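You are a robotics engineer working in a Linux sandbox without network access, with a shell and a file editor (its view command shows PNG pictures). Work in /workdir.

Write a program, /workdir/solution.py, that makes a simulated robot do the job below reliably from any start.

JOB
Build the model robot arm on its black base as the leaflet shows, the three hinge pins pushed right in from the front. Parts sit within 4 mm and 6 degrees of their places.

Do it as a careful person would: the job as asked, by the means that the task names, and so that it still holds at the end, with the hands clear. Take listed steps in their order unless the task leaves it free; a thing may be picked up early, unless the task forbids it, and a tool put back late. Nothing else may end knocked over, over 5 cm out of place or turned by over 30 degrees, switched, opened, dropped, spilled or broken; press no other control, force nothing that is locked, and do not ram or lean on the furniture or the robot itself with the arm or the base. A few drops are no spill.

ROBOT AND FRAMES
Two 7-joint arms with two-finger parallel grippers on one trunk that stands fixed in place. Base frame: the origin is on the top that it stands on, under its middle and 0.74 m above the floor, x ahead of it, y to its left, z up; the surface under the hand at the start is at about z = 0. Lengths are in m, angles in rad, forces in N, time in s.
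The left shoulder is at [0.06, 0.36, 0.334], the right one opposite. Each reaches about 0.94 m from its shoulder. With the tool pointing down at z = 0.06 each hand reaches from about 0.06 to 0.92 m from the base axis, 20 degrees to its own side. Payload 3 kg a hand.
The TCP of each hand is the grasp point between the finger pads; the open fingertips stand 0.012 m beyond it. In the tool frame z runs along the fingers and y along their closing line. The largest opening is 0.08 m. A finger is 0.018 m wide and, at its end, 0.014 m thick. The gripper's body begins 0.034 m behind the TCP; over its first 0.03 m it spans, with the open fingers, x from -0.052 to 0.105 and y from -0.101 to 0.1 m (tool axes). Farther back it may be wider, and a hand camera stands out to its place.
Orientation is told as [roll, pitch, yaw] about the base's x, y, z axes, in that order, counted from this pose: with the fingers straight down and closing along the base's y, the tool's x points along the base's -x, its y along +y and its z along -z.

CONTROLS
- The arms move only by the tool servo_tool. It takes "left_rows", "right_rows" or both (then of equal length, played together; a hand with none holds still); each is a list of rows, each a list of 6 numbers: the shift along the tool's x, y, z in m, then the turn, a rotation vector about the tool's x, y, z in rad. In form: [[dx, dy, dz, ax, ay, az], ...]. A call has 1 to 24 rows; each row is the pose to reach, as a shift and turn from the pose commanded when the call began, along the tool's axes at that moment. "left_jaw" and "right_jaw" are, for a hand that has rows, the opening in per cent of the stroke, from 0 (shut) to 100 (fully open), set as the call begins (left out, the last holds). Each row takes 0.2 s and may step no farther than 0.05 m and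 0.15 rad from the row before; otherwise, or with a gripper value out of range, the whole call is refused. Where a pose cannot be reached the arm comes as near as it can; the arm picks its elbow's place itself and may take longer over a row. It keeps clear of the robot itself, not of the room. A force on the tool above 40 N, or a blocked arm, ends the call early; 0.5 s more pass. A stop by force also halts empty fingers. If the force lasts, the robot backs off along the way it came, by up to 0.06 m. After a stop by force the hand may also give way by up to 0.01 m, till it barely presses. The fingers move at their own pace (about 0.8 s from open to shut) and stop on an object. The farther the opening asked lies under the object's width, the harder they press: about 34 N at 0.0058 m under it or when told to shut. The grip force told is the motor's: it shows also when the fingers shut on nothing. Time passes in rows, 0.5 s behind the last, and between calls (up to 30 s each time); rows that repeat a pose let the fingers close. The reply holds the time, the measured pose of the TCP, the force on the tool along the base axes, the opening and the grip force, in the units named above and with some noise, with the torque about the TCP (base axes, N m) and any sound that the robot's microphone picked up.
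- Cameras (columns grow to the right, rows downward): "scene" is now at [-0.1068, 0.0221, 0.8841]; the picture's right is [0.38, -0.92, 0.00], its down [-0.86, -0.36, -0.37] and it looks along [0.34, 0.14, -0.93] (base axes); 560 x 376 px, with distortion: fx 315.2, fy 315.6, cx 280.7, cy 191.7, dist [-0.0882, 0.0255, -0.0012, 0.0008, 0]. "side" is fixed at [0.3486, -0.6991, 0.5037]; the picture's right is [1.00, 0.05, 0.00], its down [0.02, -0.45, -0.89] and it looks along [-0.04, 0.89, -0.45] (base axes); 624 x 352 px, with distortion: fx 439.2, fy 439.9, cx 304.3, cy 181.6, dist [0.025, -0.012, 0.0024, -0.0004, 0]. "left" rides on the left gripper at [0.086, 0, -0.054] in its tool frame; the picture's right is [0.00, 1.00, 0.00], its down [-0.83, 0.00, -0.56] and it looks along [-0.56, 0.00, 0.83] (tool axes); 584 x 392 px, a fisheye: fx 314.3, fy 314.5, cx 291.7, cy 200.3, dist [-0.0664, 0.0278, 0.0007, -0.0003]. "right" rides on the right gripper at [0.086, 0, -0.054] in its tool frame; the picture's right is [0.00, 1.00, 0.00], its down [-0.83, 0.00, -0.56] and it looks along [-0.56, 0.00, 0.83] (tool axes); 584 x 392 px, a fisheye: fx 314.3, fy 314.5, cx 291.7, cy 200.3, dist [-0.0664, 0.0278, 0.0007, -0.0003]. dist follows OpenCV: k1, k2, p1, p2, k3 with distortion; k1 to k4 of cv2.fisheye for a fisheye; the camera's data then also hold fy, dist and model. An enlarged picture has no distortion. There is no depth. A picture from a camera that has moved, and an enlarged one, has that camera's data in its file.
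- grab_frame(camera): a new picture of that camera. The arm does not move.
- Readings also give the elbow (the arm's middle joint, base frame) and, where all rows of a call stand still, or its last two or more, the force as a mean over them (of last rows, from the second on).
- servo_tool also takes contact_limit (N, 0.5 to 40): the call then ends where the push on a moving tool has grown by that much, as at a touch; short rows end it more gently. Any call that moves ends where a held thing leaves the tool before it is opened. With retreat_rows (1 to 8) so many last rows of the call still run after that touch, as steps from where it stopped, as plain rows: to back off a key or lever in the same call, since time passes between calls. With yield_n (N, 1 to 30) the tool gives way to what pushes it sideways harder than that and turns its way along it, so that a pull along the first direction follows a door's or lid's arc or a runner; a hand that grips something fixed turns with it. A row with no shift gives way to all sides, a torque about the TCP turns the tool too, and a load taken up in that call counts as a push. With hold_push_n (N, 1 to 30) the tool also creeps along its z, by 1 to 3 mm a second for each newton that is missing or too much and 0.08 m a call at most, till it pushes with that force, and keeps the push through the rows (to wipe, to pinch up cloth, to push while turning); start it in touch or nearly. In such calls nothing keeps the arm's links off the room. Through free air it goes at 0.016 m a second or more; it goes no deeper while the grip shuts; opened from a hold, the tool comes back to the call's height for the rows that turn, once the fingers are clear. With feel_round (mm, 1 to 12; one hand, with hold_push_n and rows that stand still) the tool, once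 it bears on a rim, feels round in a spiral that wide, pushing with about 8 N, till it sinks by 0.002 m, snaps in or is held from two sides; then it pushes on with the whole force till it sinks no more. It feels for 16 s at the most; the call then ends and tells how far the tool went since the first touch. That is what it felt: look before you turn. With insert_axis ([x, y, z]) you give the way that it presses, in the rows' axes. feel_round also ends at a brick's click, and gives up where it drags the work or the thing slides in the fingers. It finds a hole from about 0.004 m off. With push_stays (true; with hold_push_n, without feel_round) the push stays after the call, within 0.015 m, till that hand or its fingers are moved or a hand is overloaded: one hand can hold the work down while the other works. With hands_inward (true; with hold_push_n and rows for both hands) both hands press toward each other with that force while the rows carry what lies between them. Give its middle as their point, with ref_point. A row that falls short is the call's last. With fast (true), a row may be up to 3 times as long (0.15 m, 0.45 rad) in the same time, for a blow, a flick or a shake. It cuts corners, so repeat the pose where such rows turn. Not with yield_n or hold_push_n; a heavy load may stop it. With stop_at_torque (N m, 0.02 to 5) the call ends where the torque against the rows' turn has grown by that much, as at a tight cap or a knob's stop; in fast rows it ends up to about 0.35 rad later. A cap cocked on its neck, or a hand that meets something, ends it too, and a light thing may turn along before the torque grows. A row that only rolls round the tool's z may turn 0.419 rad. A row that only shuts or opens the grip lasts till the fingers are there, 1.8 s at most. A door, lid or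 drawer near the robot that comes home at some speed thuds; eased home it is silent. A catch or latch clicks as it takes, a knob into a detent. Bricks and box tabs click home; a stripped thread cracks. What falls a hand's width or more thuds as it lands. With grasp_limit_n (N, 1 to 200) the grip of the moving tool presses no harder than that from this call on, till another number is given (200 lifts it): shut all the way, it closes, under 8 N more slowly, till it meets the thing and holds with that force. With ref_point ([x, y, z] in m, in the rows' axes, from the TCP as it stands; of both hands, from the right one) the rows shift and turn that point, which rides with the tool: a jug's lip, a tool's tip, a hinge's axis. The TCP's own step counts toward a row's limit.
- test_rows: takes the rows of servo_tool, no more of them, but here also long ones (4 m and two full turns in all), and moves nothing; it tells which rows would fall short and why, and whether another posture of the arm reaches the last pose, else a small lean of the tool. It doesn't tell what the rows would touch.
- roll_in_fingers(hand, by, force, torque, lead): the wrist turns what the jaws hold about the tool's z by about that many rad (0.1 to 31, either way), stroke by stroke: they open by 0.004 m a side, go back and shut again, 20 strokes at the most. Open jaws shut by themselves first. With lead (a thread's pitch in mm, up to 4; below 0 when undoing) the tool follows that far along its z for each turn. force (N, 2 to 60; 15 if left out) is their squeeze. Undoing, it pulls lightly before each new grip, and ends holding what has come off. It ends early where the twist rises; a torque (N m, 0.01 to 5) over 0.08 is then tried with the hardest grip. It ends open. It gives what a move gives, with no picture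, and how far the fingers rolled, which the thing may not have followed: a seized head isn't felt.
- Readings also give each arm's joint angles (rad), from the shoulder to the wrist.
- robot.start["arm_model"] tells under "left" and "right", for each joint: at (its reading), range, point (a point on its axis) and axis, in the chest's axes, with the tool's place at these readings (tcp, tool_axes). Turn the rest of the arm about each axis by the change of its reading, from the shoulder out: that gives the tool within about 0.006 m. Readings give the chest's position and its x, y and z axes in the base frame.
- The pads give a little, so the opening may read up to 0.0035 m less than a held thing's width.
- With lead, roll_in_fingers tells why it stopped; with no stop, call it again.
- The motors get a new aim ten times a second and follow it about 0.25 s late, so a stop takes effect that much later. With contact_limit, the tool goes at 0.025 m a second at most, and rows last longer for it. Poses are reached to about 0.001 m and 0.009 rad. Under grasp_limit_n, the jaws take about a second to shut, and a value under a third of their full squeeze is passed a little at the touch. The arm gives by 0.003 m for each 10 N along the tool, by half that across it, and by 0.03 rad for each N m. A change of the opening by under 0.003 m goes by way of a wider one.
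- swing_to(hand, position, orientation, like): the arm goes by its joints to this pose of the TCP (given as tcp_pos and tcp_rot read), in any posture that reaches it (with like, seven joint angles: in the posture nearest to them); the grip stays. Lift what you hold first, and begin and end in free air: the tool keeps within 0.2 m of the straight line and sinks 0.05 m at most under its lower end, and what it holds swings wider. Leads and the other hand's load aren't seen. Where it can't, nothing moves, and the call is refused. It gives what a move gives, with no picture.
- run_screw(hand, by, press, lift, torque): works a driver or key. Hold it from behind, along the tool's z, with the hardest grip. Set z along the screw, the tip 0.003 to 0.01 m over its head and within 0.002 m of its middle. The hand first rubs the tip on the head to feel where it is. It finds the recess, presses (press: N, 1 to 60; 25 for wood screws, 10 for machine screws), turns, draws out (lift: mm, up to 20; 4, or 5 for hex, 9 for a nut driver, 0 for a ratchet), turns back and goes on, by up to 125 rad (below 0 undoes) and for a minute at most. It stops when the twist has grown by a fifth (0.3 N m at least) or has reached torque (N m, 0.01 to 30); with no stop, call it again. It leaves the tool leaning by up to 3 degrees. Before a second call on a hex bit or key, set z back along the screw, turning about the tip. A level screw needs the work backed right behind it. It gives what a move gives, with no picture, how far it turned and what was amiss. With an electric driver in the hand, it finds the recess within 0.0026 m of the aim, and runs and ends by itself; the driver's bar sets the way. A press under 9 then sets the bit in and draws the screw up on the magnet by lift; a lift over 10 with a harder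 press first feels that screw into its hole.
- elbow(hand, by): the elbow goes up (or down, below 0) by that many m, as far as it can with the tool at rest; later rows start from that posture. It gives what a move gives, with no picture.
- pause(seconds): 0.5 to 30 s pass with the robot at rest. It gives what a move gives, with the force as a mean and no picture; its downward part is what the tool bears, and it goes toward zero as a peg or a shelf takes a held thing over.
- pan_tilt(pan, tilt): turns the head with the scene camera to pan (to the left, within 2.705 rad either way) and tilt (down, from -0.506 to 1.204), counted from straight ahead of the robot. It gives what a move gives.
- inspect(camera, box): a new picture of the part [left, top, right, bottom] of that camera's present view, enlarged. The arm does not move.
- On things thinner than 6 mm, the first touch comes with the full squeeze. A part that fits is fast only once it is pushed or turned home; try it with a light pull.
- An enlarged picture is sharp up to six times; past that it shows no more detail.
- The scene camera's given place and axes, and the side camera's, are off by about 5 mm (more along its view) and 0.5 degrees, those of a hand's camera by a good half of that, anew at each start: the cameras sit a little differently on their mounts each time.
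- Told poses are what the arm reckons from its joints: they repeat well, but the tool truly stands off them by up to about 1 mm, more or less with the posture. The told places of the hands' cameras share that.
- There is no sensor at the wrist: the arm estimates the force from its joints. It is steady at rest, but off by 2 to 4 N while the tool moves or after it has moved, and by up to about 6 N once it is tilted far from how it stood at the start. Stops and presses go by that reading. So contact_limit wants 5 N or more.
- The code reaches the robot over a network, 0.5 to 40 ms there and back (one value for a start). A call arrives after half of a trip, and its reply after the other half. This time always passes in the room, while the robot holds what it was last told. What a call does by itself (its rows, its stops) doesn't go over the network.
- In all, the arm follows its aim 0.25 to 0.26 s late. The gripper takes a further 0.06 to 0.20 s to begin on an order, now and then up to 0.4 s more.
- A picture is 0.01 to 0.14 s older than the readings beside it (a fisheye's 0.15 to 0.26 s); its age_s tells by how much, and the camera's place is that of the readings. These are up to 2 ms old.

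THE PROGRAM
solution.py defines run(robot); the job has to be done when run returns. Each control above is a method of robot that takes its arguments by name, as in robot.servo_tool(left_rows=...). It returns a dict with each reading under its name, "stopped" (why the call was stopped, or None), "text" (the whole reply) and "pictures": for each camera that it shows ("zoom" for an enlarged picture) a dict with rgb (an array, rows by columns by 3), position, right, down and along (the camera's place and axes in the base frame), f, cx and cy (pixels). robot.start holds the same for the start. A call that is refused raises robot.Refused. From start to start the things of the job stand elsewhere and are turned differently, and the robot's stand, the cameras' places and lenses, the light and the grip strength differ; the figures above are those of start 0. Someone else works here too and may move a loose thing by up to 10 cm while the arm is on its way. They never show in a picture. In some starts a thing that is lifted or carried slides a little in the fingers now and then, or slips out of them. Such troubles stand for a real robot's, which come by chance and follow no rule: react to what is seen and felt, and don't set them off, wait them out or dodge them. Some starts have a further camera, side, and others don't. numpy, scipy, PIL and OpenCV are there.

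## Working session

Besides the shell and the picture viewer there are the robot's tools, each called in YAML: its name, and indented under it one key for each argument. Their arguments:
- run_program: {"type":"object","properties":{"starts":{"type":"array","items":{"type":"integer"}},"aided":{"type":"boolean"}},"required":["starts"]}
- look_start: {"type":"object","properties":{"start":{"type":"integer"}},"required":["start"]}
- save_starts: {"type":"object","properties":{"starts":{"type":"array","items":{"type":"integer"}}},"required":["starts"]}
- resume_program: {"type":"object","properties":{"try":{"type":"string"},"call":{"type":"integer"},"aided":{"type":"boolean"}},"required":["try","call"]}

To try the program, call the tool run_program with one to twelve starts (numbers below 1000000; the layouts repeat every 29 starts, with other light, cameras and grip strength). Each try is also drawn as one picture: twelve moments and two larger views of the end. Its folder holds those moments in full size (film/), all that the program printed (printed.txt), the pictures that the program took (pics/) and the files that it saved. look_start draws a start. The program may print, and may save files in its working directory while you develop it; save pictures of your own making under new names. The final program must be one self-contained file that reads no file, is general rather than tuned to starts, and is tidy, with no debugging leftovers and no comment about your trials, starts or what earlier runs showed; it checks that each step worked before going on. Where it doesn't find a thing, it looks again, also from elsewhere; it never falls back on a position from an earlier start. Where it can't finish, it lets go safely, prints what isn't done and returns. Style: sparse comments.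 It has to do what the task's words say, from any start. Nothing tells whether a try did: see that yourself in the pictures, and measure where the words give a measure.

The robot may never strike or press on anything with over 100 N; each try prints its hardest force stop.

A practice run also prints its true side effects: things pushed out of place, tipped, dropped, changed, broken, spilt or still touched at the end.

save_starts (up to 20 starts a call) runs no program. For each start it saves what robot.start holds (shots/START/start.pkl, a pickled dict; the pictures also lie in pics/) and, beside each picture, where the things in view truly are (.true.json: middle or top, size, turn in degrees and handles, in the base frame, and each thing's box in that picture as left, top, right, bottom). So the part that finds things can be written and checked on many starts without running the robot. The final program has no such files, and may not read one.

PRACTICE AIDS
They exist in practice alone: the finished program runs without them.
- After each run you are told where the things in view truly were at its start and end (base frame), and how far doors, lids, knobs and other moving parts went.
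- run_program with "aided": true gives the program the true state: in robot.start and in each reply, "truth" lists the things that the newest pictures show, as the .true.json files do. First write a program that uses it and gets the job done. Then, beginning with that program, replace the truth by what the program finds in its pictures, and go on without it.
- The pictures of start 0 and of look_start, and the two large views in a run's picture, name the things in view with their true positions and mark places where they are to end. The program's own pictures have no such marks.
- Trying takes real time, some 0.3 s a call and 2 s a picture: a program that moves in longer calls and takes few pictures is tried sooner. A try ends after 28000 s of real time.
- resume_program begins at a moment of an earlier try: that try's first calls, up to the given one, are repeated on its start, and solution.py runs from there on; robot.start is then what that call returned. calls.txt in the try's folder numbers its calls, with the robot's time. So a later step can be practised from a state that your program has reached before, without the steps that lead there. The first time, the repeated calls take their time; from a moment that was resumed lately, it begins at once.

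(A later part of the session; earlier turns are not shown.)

```bash
cd /workdir; cat src/c_vision.py src/d_body.py
```

```text
# ---------------------------------------------------------------- pictures and edge fitting

class Picture:
    """An undistorted picture with its camera's pose."""

    def __init__(self, rgb, T, f, centre):
        self.rgb, self.T, self.f, self.centre = rgb, T, f, np.asarray(centre, float)
        self.size = np.array(rgb.shape[1::-1])
        self.levels = {}

    @property
    def eye(self):
        return self.T[:3, 3]

    def project(self, points):
        v = (points - self.eye) @ self.T[:3, :3]
        return self.f * v[..., :2] / np.maximum(v[..., 2:], 1e-3) + self.centre

    def rays(self, pixels):
        v = (np.asarray(pixels, float) - self.centre) / self.f
        return np.concatenate([v, np.ones_like(v[..., :1])], -1) @ self.T[:3, :3].T

    def ground(self, pixels, height=0.0):
        ray = self.rays(pixels)
        return self.eye + ray * (height - self.eye[2]) / np.minimum(ray[..., 2:], -1e-3)

    def shows(self, points, border=3):
        uv = self.project(points)
        return ((uv > border) & (uv < self.size - 1 - border)).all(-1)

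    def pixel(self, point):
        return (point - self.eye) @ self.T[:3, 2] / self.f

    def gradients(self, blur):
        if blur not in self.levels:
            smooth = cv2.GaussianBlur(self.rgb.astype(np.float32), (0, 0), blur)
            gx, gy = (cv2.Sobel(smooth, cv2.CV_32F, a, 1 - a, scale=blur / 3.2) for a in (1, 0))
            floor = np.percentile(np.linalg.norm(gx[::5, ::5], axis=2), 40)
            self.levels[blur] = gx, gy, 1.0 + 1.5 * floor
        return self.levels[blur]


def sample(image, uv):
    uv = np.asarray(uv, np.float32)
    return cv2.remap(image, uv[..., 0], uv[..., 1], cv2.INTER_LINEAR, borderMode=cv2.BORDER_REPLICATE)


class Edges:
    """A shape's visible edge points in one picture, each with the picture's edges found across it."""

    def __init__(self, picture, shape, T, reach, hiders=(), count=500):
        self.picture = picture
        self.pixel = picture.pixel(apply(T, shape.middle))
        spacing = max(3 * self.pixel, shape.radius * 16 / count)
        local, tangent, outward, rim = shape.outline(apply(inv(T), picture.eye), spacing)
        points = apply(T, local)
        seen = picture.shows(points)
        for other, place in hiders:
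            seen[seen] = ~other.hides(apply(inv(place), points[seen]), apply(inv(place), picture.eye))
        along = picture.project(points + MM * tangent @ T[:3, :3].T) - picture.project(points)
        seen &= np.linalg.norm(along, axis=1) > 0.25 * MM / self.pixel
        self.local, self.rim, points, along = local[seen], rim[seen], points[seen], unit(along[seen])
        self.uv, self.normal = picture.project(points), along[:, ::-1] * [1, -1]
        self.side = np.sign(dot(picture.project(points + MM * outward[seen] @ T[:3, :3].T) - self.uv, self.normal))
        self.found = self.weight = np.zeros((len(points), 4))
        if len(points):
            self.search(along, max(reach / self.pixel, 4.0))

    def search(self, along, reach):
        blur = 1.0 if reach < 12 else 1.6 if reach < 30 else 2.6
        gx, gy, floor = self.picture.gradients(blur)
        step = 0.8 * blur
        offsets = np.arange(-int(reach / step) - 1, int(reach / step) + 2) * step
        line = self.uv[:, None] + offsets[:, None] * self.normal[:, None]
        gx, gy = (sum(sample(g, line + k * blur * along[:, None]) for k in (-1.5, 0, 1.5)) / 3 for g in (gx, gy))
        nx, ny = self.normal.T[:, :, None, None].astype(np.float32)
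        across = np.linalg.norm(gx * nx + gy * ny, axis=2)
        clean = np.maximum(across - 1.5 * np.linalg.norm(gx * ny - gy * nx, axis=2) - 0.5 * floor, 0)
        a, b, c = across[:, :-2], across[:, 1:-1], across[:, 2:]
        strength = np.where((b > a) & (b >= c), clean[:, 1:-1], 0)
        place = offsets[1:-1] + step * 0.5 * (c - a) / np.maximum(2 * b - a - c, 1e-6)
        best = np.argsort(-strength, axis=1)[:, :5]
        strength, self.found = np.take_along_axis(strength, best, 1), np.take_along_axis(place, best, 1)
        self.weight = strength / (strength + 2 * floor) * (0.4 + 0.6 * strength / (strength.max(1, keepdims=True) + 1e-6))

    def match(self, T, sigma):
        """Offset in m from each point to its likely edge, and how sure that is."""
        now = dot(self.picture.project(apply(T, self.local)) - self.uv, self.normal)
        miss = (self.found - now[:, None]) * self.pixel
        weight = self.weight * np.exp(-0.5 * (miss / max(sigma, 1.1 * self.pixel)) ** 2)
        total = weight.sum(1)
        return (weight * miss).sum(1) / (total + 1e-9), total / (total + 0.15)

    def slopes(self, T, about):
        points = apply(T, self.local)
        R = self.picture.T[:3, :3]
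        v = (points - self.picture.eye) @ R
        g = np.c_[self.normal, -dot(self.normal, v[:, :2]) / v[:, 2]] @ R.T * (self.picture.f * self.pixel / v[:, 2:])
        return np.c_[g, np.cross(points - about, g)]


def spread(shift, angle, axes=None):
    """Information matrix of a pose known to within shift (mm) and angle (degrees) along the given axes."""
    A = np.kron(np.eye(2), np.eye(3) if axes is None else axes)
    return A @ np.diag(np.r_[np.ones(3) * shift * MM, np.ones(3) * angle * DEG] ** -2) @ A.T


FIXED = spread(0.001, 0.0001)


def lever(offset):
    """Turns a twist about one point into the same twist about a point that far away."""
    A = np.eye(6)
    A[:3, 3:] = np.cross(offset, np.eye(3))
    return A


class Guess:
    """A shape, where it is thought to be and how firmly; a fit moves T and fills in the rest."""

    def __init__(self, shape, T, prior, about=None):
        self.shape, self.T, self.start, self.prior = shape, T, T, prior
        self.about = apply(T, shape.middle) if about is None else about
        self.edges, self.info, self.tolerance = [], np.zeros((6, 6)), MM

    @property
    def seen(self):
        return sum(len(e.local) for e in self.edges)

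    def score(self, choose=lambda e: e.rim > -2):
        """The share of the chosen edge points that lie on an edge of a picture."""
        sure = np.concatenate([e.match(self.T, self.tolerance)[1][choose(e)] for e in self.edges])
        return float(np.minimum(sure / 0.6, 1).mean()) if len(sure) > 5 else 0.0


class View:
    """A picture, what may hide things in it, and how firmly its camera's pose is known."""

    def __init__(self, picture, hiders=(), prior=FIXED):
        self.picture, self.hiders, self.prior = copy.copy(picture), list(hiders), prior
        self.start, self.about = picture.T, picture.eye


def fit(guesses, views, reach=4 * MM, count=500, finest=0.0):
    """Moves shapes and cameras together till the shapes' edges lie on the pictures' edges."""
    while True:
        for guess in guesses:
            others = [(g.shape, g.T) for g in guesses if g is not guess]
            guess.edges = [Edges(v.picture, guess.shape, guess.T, reach, v.hiders + others, count) for v in views]
        pixel = min(e.pixel for guess in guesses for e in guess.edges)
        for sigma in np.geomspace(reach / 2, reach / 5, 5):
            fit_step(guesses, views, sigma)
        if reach <= max(4.5 * pixel, finest):
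            break
        reach /= 2.2
    for guess in guesses:
        guess.tolerance = max(0.3 * MM, 1.1 * pixel, finest / 3)
    return guesses[0]


def fit_step(guesses, views, sigma):
    n = len(guesses)
    info = block_diag(*[x.prior for x in guesses + views])
    pull = -info @ np.concatenate([twist_to(g.start, g.T, g.about) for g in guesses]
                                  + [twist_to(v.start, v.picture.T, v.about) for v in views])
    for i, guess in enumerate(guesses):
        guess.info = np.zeros((6, 6))
        for k, (view, e) in enumerate(zip(views, guess.edges)):
            miss, sure = e.match(guess.T, sigma)
            J = e.slopes(guess.T, guess.about)
            # neighbouring points err alike, so many of them count for little more than a few
            weight = sure * 25 / max(len(miss), 100) / max(0.15 * MM, 0.6 * e.pixel, 0.3 * sigma) ** 2
            guess.info += (J * weight[:, None]).T @ J
            J = np.c_[J, -J @ lever(guess.about - view.about)]
            both = np.r_[6 * i:6 * i + 6, 6 * (n + k):6 * (n + k) + 6]
            info[np.ix_(both, both)] += (J * weight[:, None]).T @ J
            pull[both] += J.T @ (weight * miss)
    moves = np.linalg.solve(info, pull).reshape(-1, 6)
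    for guess, move in zip(guesses, moves):
        guess.T = twisted(guess.T, move, guess.about)
    for view, move in zip(views, moves[n:]):
        view.picture.T = twisted(view.picture.T, move, view.about)


# ---------------------------------------------------------------- the robot's own build

UPPER_ARM, FORE_ARM, WRIST_TO_TCP = np.array([[0.0825, 0, 0.316], [-0.0825, 0, 0.384], [-0.088, 0, 0.207]])
FINGERS_DOWN = np.diag([-1.0, 1.0, -1.0])
STROKE = 80 * MM

# balls (x, y, z, radius in mm) that cover each link of the right arm; the left arm is its mirror image
LINKS = (
    ((0, 0, -170, 58), (0, -5, -115, 58), (0, -30, -60, 58), (0, -35, 0, 58), (0, -72, 0, 57)),
    ((0, 35, 0, 58), (0, 72, 0, 57), (0, 30, 60, 58), (0, 5, 115, 58), (0, 0, 170, 57)),
    ((0, 0, 215, 57), (25, 15, 262, 57), (82, 28, 316, 54), (82, 58, 316, 52), (55, 35, 290, 54)),
    ((0, -28, 0, 54), (0, -58, 0, 52), (-35, -32, 35, 54), (-75, -8, 70, 56), (-82, 0, 115, 56)),
    ((0, 0, -220, 56), (0, 40, -185, 42), (0, 72, -150, 32), (0, 85, -110, 28), (0, 88, -70, 30), (0, 80, -25, 40),
     (0, 78, 0, 50), (0, 40, 0, 50)),
    ((0, -8, 0, 50), (-45, 0, -5, 48), (-88, 0, -38, 46), (-88, 0, 0, 48), (-88, 0, 45, 46)),
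    ((0, 0, -135, 48),),
)
FOOT = ((0, 0, 105, 62), (0, 0, 50, 72), (-50, 0, 75, 66), (-100, 0, 60, 62), (-10, 62, 15, 34), (-10, -62, 15, 34),
        (-65, 58, 15, 34), (-65, -58, 15, 34), (-120, 50, 15, 34), (-120, -50, 15, 34), (40, 30, 10, 36),
        (40, -30, 10, 36))
MAST = ([(0, 0, 20, 62), (0, 0, 65, 40)] + [(x, 0, 95, 36) for x in range(-120, 61, 36)]
        + [(-0.3 * h, 0, 100 + h, 45) for h in range(30, 331, 50)] + [(-100, 0, z, 55) for z in range(480, 900, 70)]
        + [(-110, 0, 890, 90)])
HAND_BALLS = ([(0, y, -52, 27) for y in range(-84, 85, 28)] + [(0, y, -80, 36) for y in range(-74, 75, 37)]
              + [(93, 0, -66, 26), (58, 0, -84, 20), (-38, 0, -64, 28), (0, -58, -122, 38), (0, 72, -120, 32),
                 (0, 0, -115, 46)])
FINGER_BALLS = ((0, 7, 4, 14), (0, 9, -12, 15), (0, 12, -27, 17))
HAND_SOLIDS = [
    Solid([(x * s, y * t, z) for x, y, z in ((18, 99, -34), (23, 101, -45), (31, 101, -75), (31, 98, -100))
           for s in (-1, 1) for t in (-1, 1)]),
    box((-53, -20), 16, (-82, -46)), box((76, 106), 14, (-84, -48)),
    prism([(20, -102), (20, -84), (80, -64), (90, -82)], 1, (-14, 14)), lathe([(45, -135), (45, -100)])]
FINGER = [(x * s, y, z) for x, z, ys in ((9, 12, (0, 14)), (10.5, -20, (0, 23)), (10.5, -34, (0, 23)))
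          for y in ys for s in (-1, 1)]
HAND_SKIN = np.vstack([s.skin(12 * MM) for s in HAND_SOLIDS])
FINGER_SKIN = Solid(FINGER).skin(6 * MM)
MIRROR = np.array([1, -1, 1])


def both_fingers(points, width):
    points = points + [0, width / 2, 0]
    return np.vstack([points, points * MIRROR])


def hand_skin(width):
    return np.vstack([both_fingers(FINGER_SKIN, width), HAND_SKIN])


def hand_corners(width):
    return np.vstack([both_fingers(FINGER_SKIN[::6], width), HAND_SKIN[::8]]
                     + [solid.corners for solid in HAND_SOLIDS[:3]])


def hand_shape(width):
    fingers = both_fingers((np.array(FINGER) * [1.1, 1.05, 1] + [0, -0.5, 0.8]) * MM, width).reshape(2, -1, 3) / MM
    shape = Hider(HAND_SOLIDS[:2] + [Solid(f) for f in fingers])
    shape.width = width  # dev
    return shape


def hand_balls(width, side):
    body, finger = np.array(HAND_BALLS) * MM, np.array(FINGER_BALLS) * MM
    fingers = np.c_[both_fingers(finger[:, :3], width), np.tile(finger[:, 3], 2)]
    return np.vstack([body * [1, side, 1, 1], fingers])


def carried(poses, points):
    return points @ np.swapaxes(poses[..., :3, :3], -1, -2) + poses[..., None, :3, 3]


class Arm:
    """The kinematics of one arm; joint angles come in arrays of one posture a row."""

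    def __init__(self, start, name):
        model = start["arm_model"][name]
        self.name = name
        self.low, self.high = np.array(model["range"]).T
        self.shoulder = np.array(model["point"][0]) + start["chest position"]
        self.side = np.sign(model["axis"][0][2])
        self.signs = np.where(np.arange(7) % 2, 1, self.side)
        self.links = [np.array(link) * MM * [1, self.side, 1, 1] for link in LINKS]
        self.radii = np.concatenate([link[:, 3] for link in self.links])
        self.owner = np.concatenate([[k] * len(link) for k, link in enumerate(self.links)])
        self.foot = np.array(FOOT) * MM + [*self.shoulder[:2], 0, 0]
        self.column = np.vstack([self.foot, [[*self.shoulder - h * EZ, 62 * MM] for h in (0, 0.055, 0.11, 0.17)]])

    def frames(self, q):
        q = np.atleast_2d(q) * self.signs
        R = [rz(q[:, 0])]
        for i in range(1, 7):
            R.append(R[-1] @ (ry if i % 2 else rz)(q[:, i]))
        shoulder = np.broadcast_to(self.shoulder, (len(q), 3))
        elbow = shoulder + R[2] @ UPPER_ARM
        wrist = elbow + R[3] @ FORE_ARM
        T = np.zeros((len(q), 7, 4, 4))
        T[..., :3, :3], T[..., 3, 3] = np.stack(R, 1), 1
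        T[..., :3, 3] = np.stack([shoulder] * 3 + [elbow, wrist, wrist, wrist + R[5] @ WRIST_TO_TCP], 1)
        return T

    def tool(self, q):
        return self.frames(q)[0, 6]

    def balls(self, frames):
        return np.concatenate([carried(frames[:, k], link[:, :3]) for k, link in enumerate(self.links)], 1)

    def filled(self, q, gear):
        """All balls of the arm and the gear on its tool, over the given postures."""
        frames = self.frames(q)
        points = np.concatenate([self.balls(frames), carried(frames[:, 6], gear[:, :3])], 1).reshape(-1, 3)
        return np.vstack([np.c_[points, np.tile(np.r_[self.radii, gear[:, 3]], len(frames))], self.foot])

    def slack(self, q):
        return np.minimum(q - self.low, self.high - q).min(-1)

    def solve(self, poses, samples=48):
        """Postures that put the tool at the poses, for many angles of the last joint, and the pose each is for."""
        poses = np.reshape(poses, (-1, 4, 4))
        index = np.repeat(np.arange(len(poses)), samples)
        q7 = np.tile(np.linspace(self.low[6] + 0.1, self.high[6] - 0.1, samples), len(poses)) * self.side
        R6 = poses[index, :3, :3] @ rz(-q7)
        reach = poses[index, :3, 3] - R6 @ WRIST_TO_TCP - self.shoulder
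        a, b = np.linalg.norm(UPPER_ARM), np.linalg.norm(FORE_ARM)
        cos4 = (dot(reach, reach) - a * a - b * b) / (2 * a * b)
        q4 = (np.arccos(np.clip(cos4, -1, 1)) + np.arctan2(UPPER_ARM[0], UPPER_ARM[2])
              - np.arctan2(FORE_ARM[0], FORE_ARM[2]))
        in4, in6 = ry(-q4) @ UPPER_ARM + FORE_ARM, np.einsum("nji,nj->ni", R6, reach)
        sin5 = -in6[:, 1] / in4[:, 0]
        ok = (abs(cos4) < 0.985) & (abs(sin5) < 1)
        q7, R6, q4, in4, in6, q5 = q7[ok], R6[ok], q4[ok], in4[ok], in6[ok], np.arcsin(sin5[ok])
        found = []
        for q5 in (q5, np.copysign(np.pi, q5) - q5):
            q6 = np.arctan2(in4[:, 0] * np.cos(q5), in4[:, 2]) - np.arctan2(in6[:, 0], in6[:, 2])
            q6 = (q6 + 1.8) % (2 * np.pi) - 1.8
            R3 = R6 @ ry(-q6) @ rz(-q5) @ ry(-q4)
            for s in (1, -1):
                q1, q3 = np.arctan2(s * R3[:, 1, 2], s * R3[:, 0, 2]), np.arctan2(s * R3[:, 2, 1], -s * R3[:, 2, 0])
                found.append(np.c_[q1, s * np.arccos(np.clip(R3[:, 2, 2], -1, 1)), q3, q4, q5, q6, q7] * self.signs)
        q = np.vstack(found)
        inside = self.slack(q) > 0.06
        return q[inside], np.tile(index[ok], 4)[inside]

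    def jacobian(self, frames):
        axes = np.where((np.arange(7) % 2)[:, None], frames[..., :3, 1], frames[..., :3, 2]) * self.signs[:, None]
        return np.concatenate([np.cross(axes, frames[:, 6:, :3, 3] - frames[..., :3, 3]), axes], 2).swapaxes(1, 2)

    def follow(self, q, poses):
        """The postures that rows through these poses lead to, and whether they get there with ease."""
        q, trail, ok = np.atleast_2d(q), [], True
        for T in poses:
            before = q
            for _ in range(2):
                frames = self.frames(q)
                error = np.c_[T[:3, 3] - frames[:, 6, :3, 3], rotvec(T[:3, :3] @ frames[:, 6, :3, :3].swapaxes(1, 2))]
                J = self.jacobian(frames)
                q = q + (np.linalg.solve(J @ J.swapaxes(1, 2) + 1e-5 * np.eye(6), error[..., None]) * J).sum(1)
            ok = ok & (abs(error).max(1) < 0.006) & (abs(q - before).max(1) < 0.3) & (self.slack(q) > 0.05)
            trail.append(q)
        return np.stack(trail, 1), ok

    def nimbleness(self, q):
        """Small near postures from which the tool cannot move every way."""
        J = self.jacobian(self.frames(q)) * np.array([1, 1, 1, 0.3, 0.3, 0.3])[:, None]
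        return np.linalg.svd(J, compute_uv=False)[:, -1]
```

```bash
cd /workdir; cat src/e_plan.py
```

```text
# ---------------------------------------------------------------- free space

AMPLE = 40 * MM


class Part:
    def __init__(self, kind, T):
        self.kind, self.T = kind, T
        self.step = None

    @property
    def middle(self):
        return apply(self.T, self.kind.shape.middle)

    @property
    def corners(self):
        return apply(self.T, self.kind.shape.corners)


class Table:
    """How far it is to the things on the table other than the kit, given a map of how high they may be."""
    CELL, LAYER = 4 * MM, 8 * MM
    X, Y, Z = np.arange(-0.24, 1.0, CELL), np.arange(-1.0, 1.16, CELL), np.arange(0, 0.62, LAYER)
    CELLS = np.stack(np.meshgrid(X, Y, [0.0], indexing="ij"), -1)[:, :, 0]
    LEVELS = np.array([0, 16, 40, 70, 100, 140, 180, 225, 275, 370, 480, 1500]) * MM

    def __init__(self, height):
        self.field = np.full((len(self.Z), *height.shape), 255, np.uint8)
        for floor, level in zip(self.LEVELS, self.LEVELS[1:]):
            away = cv2.distanceTransform((height <= floor).astype(np.uint8), cv2.DIST_L2, 5).clip(0, 1000) * self.CELL
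            for k in np.flatnonzero(self.Z < level + 0.13):
                if k == 0 or self.Z[k] > level:
                    layer = (np.hypot(away, max(self.Z[k] - level, 0)) / MM).clip(0, 255).astype(np.uint8)
                np.minimum(self.field[k], layer, out=self.field[k])

    @classmethod
    def index(cls, x, y):
        return tuple(((v - axis[0]) / cls.CELL + 0.5).clip(0, len(axis) - 1).astype(int)
                     for v, axis in ((x, cls.X), (y, cls.Y)))

    def room(self, x, y, z):
        layer = (z / self.LAYER + 0.5).clip(0, len(self.Z) - 1).astype(int)
        return np.minimum(self.field[(layer, *self.index(x, y))] * MM, z)


class Obstacles:
    """The table and solids; each solid is taken as a box whose upright edges may be rounded."""

    def __init__(self, table, placed):
        self.table = table
        rows = [(T[:3, :3], apply(T, s.middle), s.half, s.rounding) for s, T in placed]
        self.axes, self.middles, self.halves, self.roundings = (np.array(column) for column in zip(*rows))
        self.extents = np.einsum("nij,nj->ni", abs(self.axes), self.halves)

    def room(self, points, radii=0.0, ample=AMPLE):
        xyz = np.ascontiguousarray(points.reshape(-1, 3).T)
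        reach = ample + np.max(radii)
        room = self.table.room(*xyz) if self.table else np.full(xyz.shape[1], reach)
        lows, highs = self.middles - self.extents - reach, self.middles + self.extents + reach
        for k in np.flatnonzero(((lows < xyz.max(1)) & (highs > xyz.min(1))).all(1)):
            i = np.flatnonzero((xyz[2] < highs[k, 2]) & (xyz[1] > lows[k, 1]) & (xyz[1] < highs[k, 1])
                               & (xyz[0] > lows[k, 0]) & (xyz[0] < highs[k, 0]))
            if len(i):
                u, v, w = abs(self.axes[k].T @ (xyz[:, i] - self.middles[k, :, None])) - self.halves[k, :, None]
                r = self.roundings[k]
                room[i] = np.minimum(room[i], past_corner(past_corner(u + r, v + r) - r, w))
        return np.minimum(room.reshape(points.shape[:-1]) - radii, ample)


def past_corner(u, v):
    far = np.maximum(u, v)
    return np.where(np.minimum(u, v) > 0, np.sqrt(u * u + v * v), far)


def placed(parts):
    return [(solid, part.T) for part in parts for solid in part.kind.shape.solids]


def between_balls(points, radii, others, other_radii):
    points, others = points.astype(np.float32), others.astype(np.float32)
    square = dot(points, points)[..., None, :] - 2 * others @ points.swapaxes(-1, -2) + dot(others, others)[..., None]
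    return (np.sqrt(np.maximum(square, 0)) - other_radii[:, None].astype(np.float32)).min(-2) - radii


def moved_balls(T, balls):
    return np.c_[apply(T, balls[:, :3]), balls[:, 3]]


def load_balls(shape, T):
    """Balls that cover a shape at T."""
    balls = []
    for solid in shape.solids:
        counts = np.ceil(solid.half / (11 * MM)).astype(int)
        cell = solid.half / counts
        for index in np.ndindex(*counts):
            balls.append([*(solid.middle - solid.half + (2 * np.array(index) + 1) * cell), 0.85 * np.linalg.norm(cell)])
    return moved_balls(T, np.array(balls))


class Space:
    """What one arm has to keep clear of: obstacles, the rest of the robot, and itself."""
    LEVERS = np.array([0.75, 0.75, 0.5, 0.55, 0.25, 0.28, 0.14])

    def __init__(self, arm, obstacles, robot_balls):
        self.arm, self.obstacles, self.shy = arm, obstacles, 12 * MM
        self.others = np.vstack([robot_balls, np.array(MAST) * MM])

    def room(self, q, gear, touching=False):
        """Clearance of each ball of the arm and of the gear on its tool; touching gear may near the obstacles."""
        arm, n = self.arm, len(self.arm.radii)
        frames = arm.frames(q)
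        points = np.concatenate([arm.balls(frames), carried(frames[:, 6], gear[:, :3])], 1)
        radii, owner = np.r_[arm.radii, gear[:, 3]], np.r_[arm.owner, [7] * len(gear)]
        room = np.full(points.shape[:2], AMPLE)
        span = slice(5, n if touching else None)
        room[:, span] = self.obstacles.room(points[:, span], radii[span])
        own = between_balls(points, radii, self.others[:, :3], self.others[:, 3])
        low = owner >= 4
        own[:, low] = np.minimum(own[:, low], between_balls(points[:, low], radii[low], arm.foot[:, :3], arm.foot[:, 3]))
        for moving, fixed in (((owner == 4) & (np.arange(len(owner)) > 21), owner <= 1),
                              (owner >= 5, owner <= 2), (owner == 7, (owner == 3) | (np.arange(len(owner)) == 20))):
            gaps = between_balls(points[:, moving], radii[moving], points[:, fixed], radii[fixed])
            own[:, moving] = np.minimum(own[:, moving], gaps)
        return np.minimum(room, own - self.shy)

    def route(self, start, goal, gear, margin=22 * MM):
        """Postures to swing through from start to goal, or None."""
        ends = np.array([start, goal])
        tight = self.room(ends, gear) - 2 * MM

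        def length(a, b):
            return np.linalg.norm((a - b) * self.LEVERS, axis=-1)

        def free(q):
            ramp = 0.1 * np.maximum(length(q[:, None], ends) - 0.02, 0)
            need = np.minimum((tight + ramp[..., None]).min(1), margin)
            return (self.room(q, gear) >= need).all(1)

        def clear(a, b):
            q = np.linspace(a, b, int(length(a, b) / 0.012) + 2)
            return free(q[2::5]).all() and free(q).all() if len(q) > 8 else free(q).all()

        def link(trees, q):
            """Joins q to a node of each tree that it can be reached from; a path if that links both trees."""
            chains = []
            for tree in trees:
                for chain in sorted(tree, key=lambda c: length(c[-1], q))[:2]:
                    if clear(chain[-1], q):
                        chains.append(chain + [q])
                        tree.append(chains[-1])
                        break
            return chains[0] + chains[1][-2::-1] if len(chains) == 2 else None

        if clear(start, goal):
            return self.split([start, goal])
        rng, trees = np.random.default_rng(0), ([[start]], [[goal]])
        for sigma in np.repeat([0.15, 0.25, 0.4, 0.6, 0.8], 3):
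            q = start + rng.uniform(-0.1, 1.1, (60, 1)) * (goal - start) + rng.normal(0, sigma, (60, 7))
            q = np.clip(q, self.arm.low + 0.1, self.arm.high - 0.1)
            q = q[free(q)]
            for via in q[np.argsort(length(q, start) + length(q, goal))[:14]]:
                path = link(trees, via)
                if path:
                    k = 0
                    while k < len(path) - 2:
                        del path[k + 1:next(j for j in range(len(path) - 1, k, -1) if j == k + 1 or clear(path[k], path[j]))]
                        k += 1
                    return self.split(path)
        return None

    def split(self, path):
        """Cuts a path into swings along which the tool keeps near a straight line."""
        out = []
        for a, b in zip(path, path[1:]):
            p = self.arm.frames(np.linspace(a, b, 17))[:, 6, :3, 3]
            astray = np.linalg.norm(p - np.linspace(p[0], p[-1], 17), axis=1).max()
            if astray > 0.14 or p[:, 2].min() < min(p[0, 2], p[-1, 2]) - 0.03:
                out += self.split([a, (a + b) / 2, b])
            else:
                out.append(b)
        return out


# ---------------------------------------------------------------- grips and reaches

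PAD_MIDDLE = 3.5 * MM
PAD = np.array([(x, 0, z) for x in np.linspace(-8, 8, 17) for z in np.linspace(-4, 11, 9)]) * MM
EASY = np.array([0, 0.1, 0, 2.0, 0, 1.05, -0.785])


def shortfall(value, enough):
    return np.maximum(1 - value / enough, 0) ** 2


class Grip:
    """The tool's pose in a part's frame."""

    def __init__(self, T, width, cost=0.0):
        self.T, self.width, self.cost = T, width, cost


@functools.cache
def grips_of(kind):
    grips, known = [], np.zeros((1, 4, 4))
    for pinch in kind.pinches:
        found = []
        for angle in np.arange(0, 360, 5 if kind.round else 10) * DEG:
            z = turn(pinch.axis * angle) @ (EX if pinch.axis[2] else EZ)
            for y in (pinch.axis, -pinch.axis):
                T = pose(np.c_[np.cross(y, z), y, z], pinch.middle - PAD_MIDDLE * z)
                if (kind.shape.distance(apply(T, both_fingers(FINGER_SKIN, pinch.width + 2 * MM))).min() > 0.5 * MM
                        and kind.shape.distance(apply(T, HAND_SKIN)).min() > 5 * MM):
                    found.append((T, (kind.shape.distance(apply(T, both_fingers(PAD, pinch.width))) < 0.4 * MM).mean()))
        best = max(touch for _, touch in found)
        for T, touch in found:
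            if touch > 0.7 * best and abs(known - T).max((1, 2)).min() > 1e-4:
                grips.append(Grip(T, pinch.width, pinch.cost + 0.5 * (1 - touch / best)))
                known = np.vstack([known, kind.turns @ T])
    return grips


def lean_cost(poses):
    lean = np.arccos(np.clip(-poses[..., 2, 2], -1, 1))
    return np.where(lean < 101 * DEG, 0.35 * (lean / (45 * DEG)) ** 2, np.inf)


def posture_cost(arm, q):
    away = (q * arm.signs - EASY) * [0.1, 0.15, 0.2, 0.1, 0.15, 0.12, 0.1]
    return dot(away, away) + shortfall(arm.slack(q), 0.35)


def straight(A, B, step=20 * MM):
    shift, angle = gap(A, B)
    n = max(1, int(np.ceil(max(shift / step, angle / 0.1))))
    return [blend(A, B, (k + 1) / n) for k in range(n)]


def through(poses, step):
    return [poses[0]] + [T for A, B in zip(poses, poses[1:]) for T in straight(A, B, step)]


class Reach:
    """A swing to the start of a trail of postures, then straight moves through before, T and after."""

    def __init__(self, before, T, after, opening, trails, costs):
        self.before, self.T, self.after, self.opening = before, T, after, opening
        self.trails, self.costs, self.cost, self.trail = trails, costs, costs.min(), trails[costs.argmin()]


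def squeeze_cost(room):
    """The cost of the room (poses, points) left round the fingers and round the hand's body."""
    fingers, body = room
    cost = 0.6 * shortfall(fingers, 6 * MM) + 2 * shortfall(body, 18 * MM)
    return np.where((fingers > MM) & (body > 4 * MM), cost, np.inf)


class Visit:
    """Ways for a hand to take a part at a pose, or to put it there; outward is the shift that frees the part.

    costs holds an estimate for each grip and each turn of the part; improve makes a grip's best one firmer."""

    def __init__(self, space, kind, T, outward, taking, grips=None):
        self.space, self.obstacles, self.outward, self.taking = space, space.obstacles, outward, taking
        self.grips = grips or grips_of(kind)
        self.tools = (T @ kind.turns) @ np.array([grip.T for grip in self.grips])[:, None]
        self.itself = Obstacles(None, placed([Part(kind, T)]))
        self.load = load_balls(kind.shape, T)
        self.costs = lean_cost(self.tools) + 0.4
        self.stage, self.reaches = np.zeros(len(self.grips), int), {}

    def squeeze(self, poses, points, fingers):
        room = self.obstacles.room(carried(poses, points), ample=18 * MM)
        return squeeze_cost((room[:, :fingers].min(1), room[:, fingers:].min(1)))

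    def arm_cost(self, q, gear):
        arm, room = self.space.arm, self.space.room(q, gear, True).min(1)
        return (posture_cost(arm, q) + np.where(room > 0, 1.5 * shortfall(room, 30 * MM), np.inf)
                + 2 * shortfall(arm.nimbleness(q), 0.09))

    def improve(self, g, most):
        """Works on grip g if it has not passed stage most yet; tells whether it did."""
        grip, costs, arm = self.grips[g], self.costs[g], self.space.arm
        live, k = np.flatnonzero(np.isfinite(costs)), costs.argmin()
        if self.stage[g] > most or (g, k) in self.reaches:
            return False
        if self.stage[g] == 0:
            costs[live] += self.squeeze(self.tools[g, live], hand_corners(grip.width + 7 * MM), 2 * len(FINGER_SKIN[::6]))
        elif self.stage[g] == 1:
            q, index = arm.solve(self.tools[g, live], 20 if len(live) > 2 else 48)
            least = np.full(len(live), np.inf)
            if len(q):
                np.minimum.at(least, index, self.arm_cost(q, hand_balls(grip.width, arm.side)))
            costs[live] += least - 0.45
        else:
            reach = self.reaches[g, k] = self.reach(self.tools[g, k], grip)
            costs[k] = reach.cost - 0.4 if reach else np.inf
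        self.stage[g] = min(self.stage[g] + 1, 2)
        return True

    def hand_cost(self, poses, width, empty):
        """The cost of passing through these poses with the fingers that far apart."""
        poses, skin = np.array(through(poses, 13 * MM)), hand_skin(width)
        if empty and self.itself.room(carried(poses, skin), ample=2 * MM).min() < 1.5 * MM:
            return np.inf
        return self.squeeze(poses, skin, 2 * len(FINGER_SKIN)).max()

    def loaded_path(self, T, grip):
        """The way from T out into free air with the part in the hand, and its cost."""
        free = shifted(T, self.outward)
        cost, best = self.hand_cost([T, free], grip.width, False), (np.inf, None)
        load, hand = self.load + np.r_[self.outward, 0], moved_balls(free, hand_balls(grip.width, 1))
        back = -T[:3, 2]
        for k, way in enumerate((unit(self.outward), back, EZ, unit(back * [1, 1, 0.1])) if cost < np.inf else ()):
            shifts = np.linspace(0, 40 * MM, 4)[:, None, None] * way
            room = self.obstacles.room(load[:, :3] + shifts, load[:, 3]).min(1)
            end = min(room[-1], self.obstacles.room(hand[:, :3] + shifts[-1], hand[:, 3]).min())
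            extra = 0.05 * k + 0.6 * shortfall(end, 25 * MM)
            if room.min() > min(room[0] - MM, 5 * MM) and cost + extra < best[0] - 0.05:
                away = shifted(free, shifts[-1, 0])
                total = max(cost, self.hand_cost([free, away], grip.width, False)) + extra
                best = min(best, (total, [free, away]), key=lambda b: b[0])
        return best

    def empty_path(self, T, grip):
        """The way from T out into free air with open fingers, their opening, and its cost."""
        best = (np.inf, None, None)
        for k, way in enumerate((-T[:3, 2], unit(self.outward), EZ)):
            for spare, extra in ((9, 0), (6, 0.1), (3.5, 0.35)):
                if extra + 0.2 * k < best[0] - 0.1:
                    opening, away = min(grip.width + 2 * spare * MM, STROKE), shifted(T, 75 * MM * way)
                    total = self.hand_cost([T, away], opening, True) + extra + 0.2 * k
                    best = min(best, (total, [away], opening), key=lambda b: b[0])
        return best

    def reach(self, T, grip):
        first, loaded = self.loaded_path(T, grip)
        second, empty, opening = self.empty_path(T, grip) if loaded else (np.inf, None, None)
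        if not empty:
            return None
        before, after = (empty, loaded) if self.taking else (loaded[::-1], empty)
        arm, gear = self.space.arm, hand_balls(opening, self.space.arm.side)
        q = arm.solve(before[0])[0]
        costs = self.arm_cost(q, gear) if len(q) else np.array([np.inf])
        if costs.min() == np.inf:
            return None
        trails, ok = arm.follow(q[np.argsort(costs)[:min(14, np.isfinite(costs).sum())]],
                                through(before + [T] + after, 30 * MM))
        if not ok.any():
            return None
        costs = self.arm_cost(trails[ok].reshape(-1, 7), gear).reshape(ok.sum(), -1).max(1)
        costs += max(first, second) + 0.3 * min(first, second) + lean_cost(T)
        return Reach(before, T, after, opening, trails[ok], costs) if costs.min() < np.inf else None


class Transfer:
    """One grip that serves to take a part and to put it somewhere."""

    def __init__(self, arm, grip, take, put):
        self.arm, self.grip, self.take, self.put = arm, grip, take, put
        costs = take.costs[:, None] + put.costs + 0.06 * abs(take.trails[:, None, -1] - put.trails[:, 0]).sum(2)
        i, k = np.unravel_index(costs.argmin(), costs.shape)
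        take.trail, put.trail = take.trails[i], put.trails[k]
        self.cost = grip.cost + take.cost + put.cost


def plan_transfer(pairs, limit=9.0):
    """A cheap transfer among pairs of a taking and a putting visit, and its pair's number."""
    own = np.array([grip.cost for grip in pairs[0][0].grips])
    while True:
        totals = np.array([own + take.costs.min(1) + put.costs.min(1) for take, put in pairs])
        n, g = np.unravel_index(totals.argmin(), totals.shape)
        if totals[n, g] > limit:
            return None, None
        take, put = pairs[n]
        if not any(visit.improve(g, stage) for stage in range(3) for visit in (put, take)):
            return Transfer(take.space.arm, take.grips[g], *(v.reaches[g, v.costs[g].argmin()] for v in (take, put))), n
```

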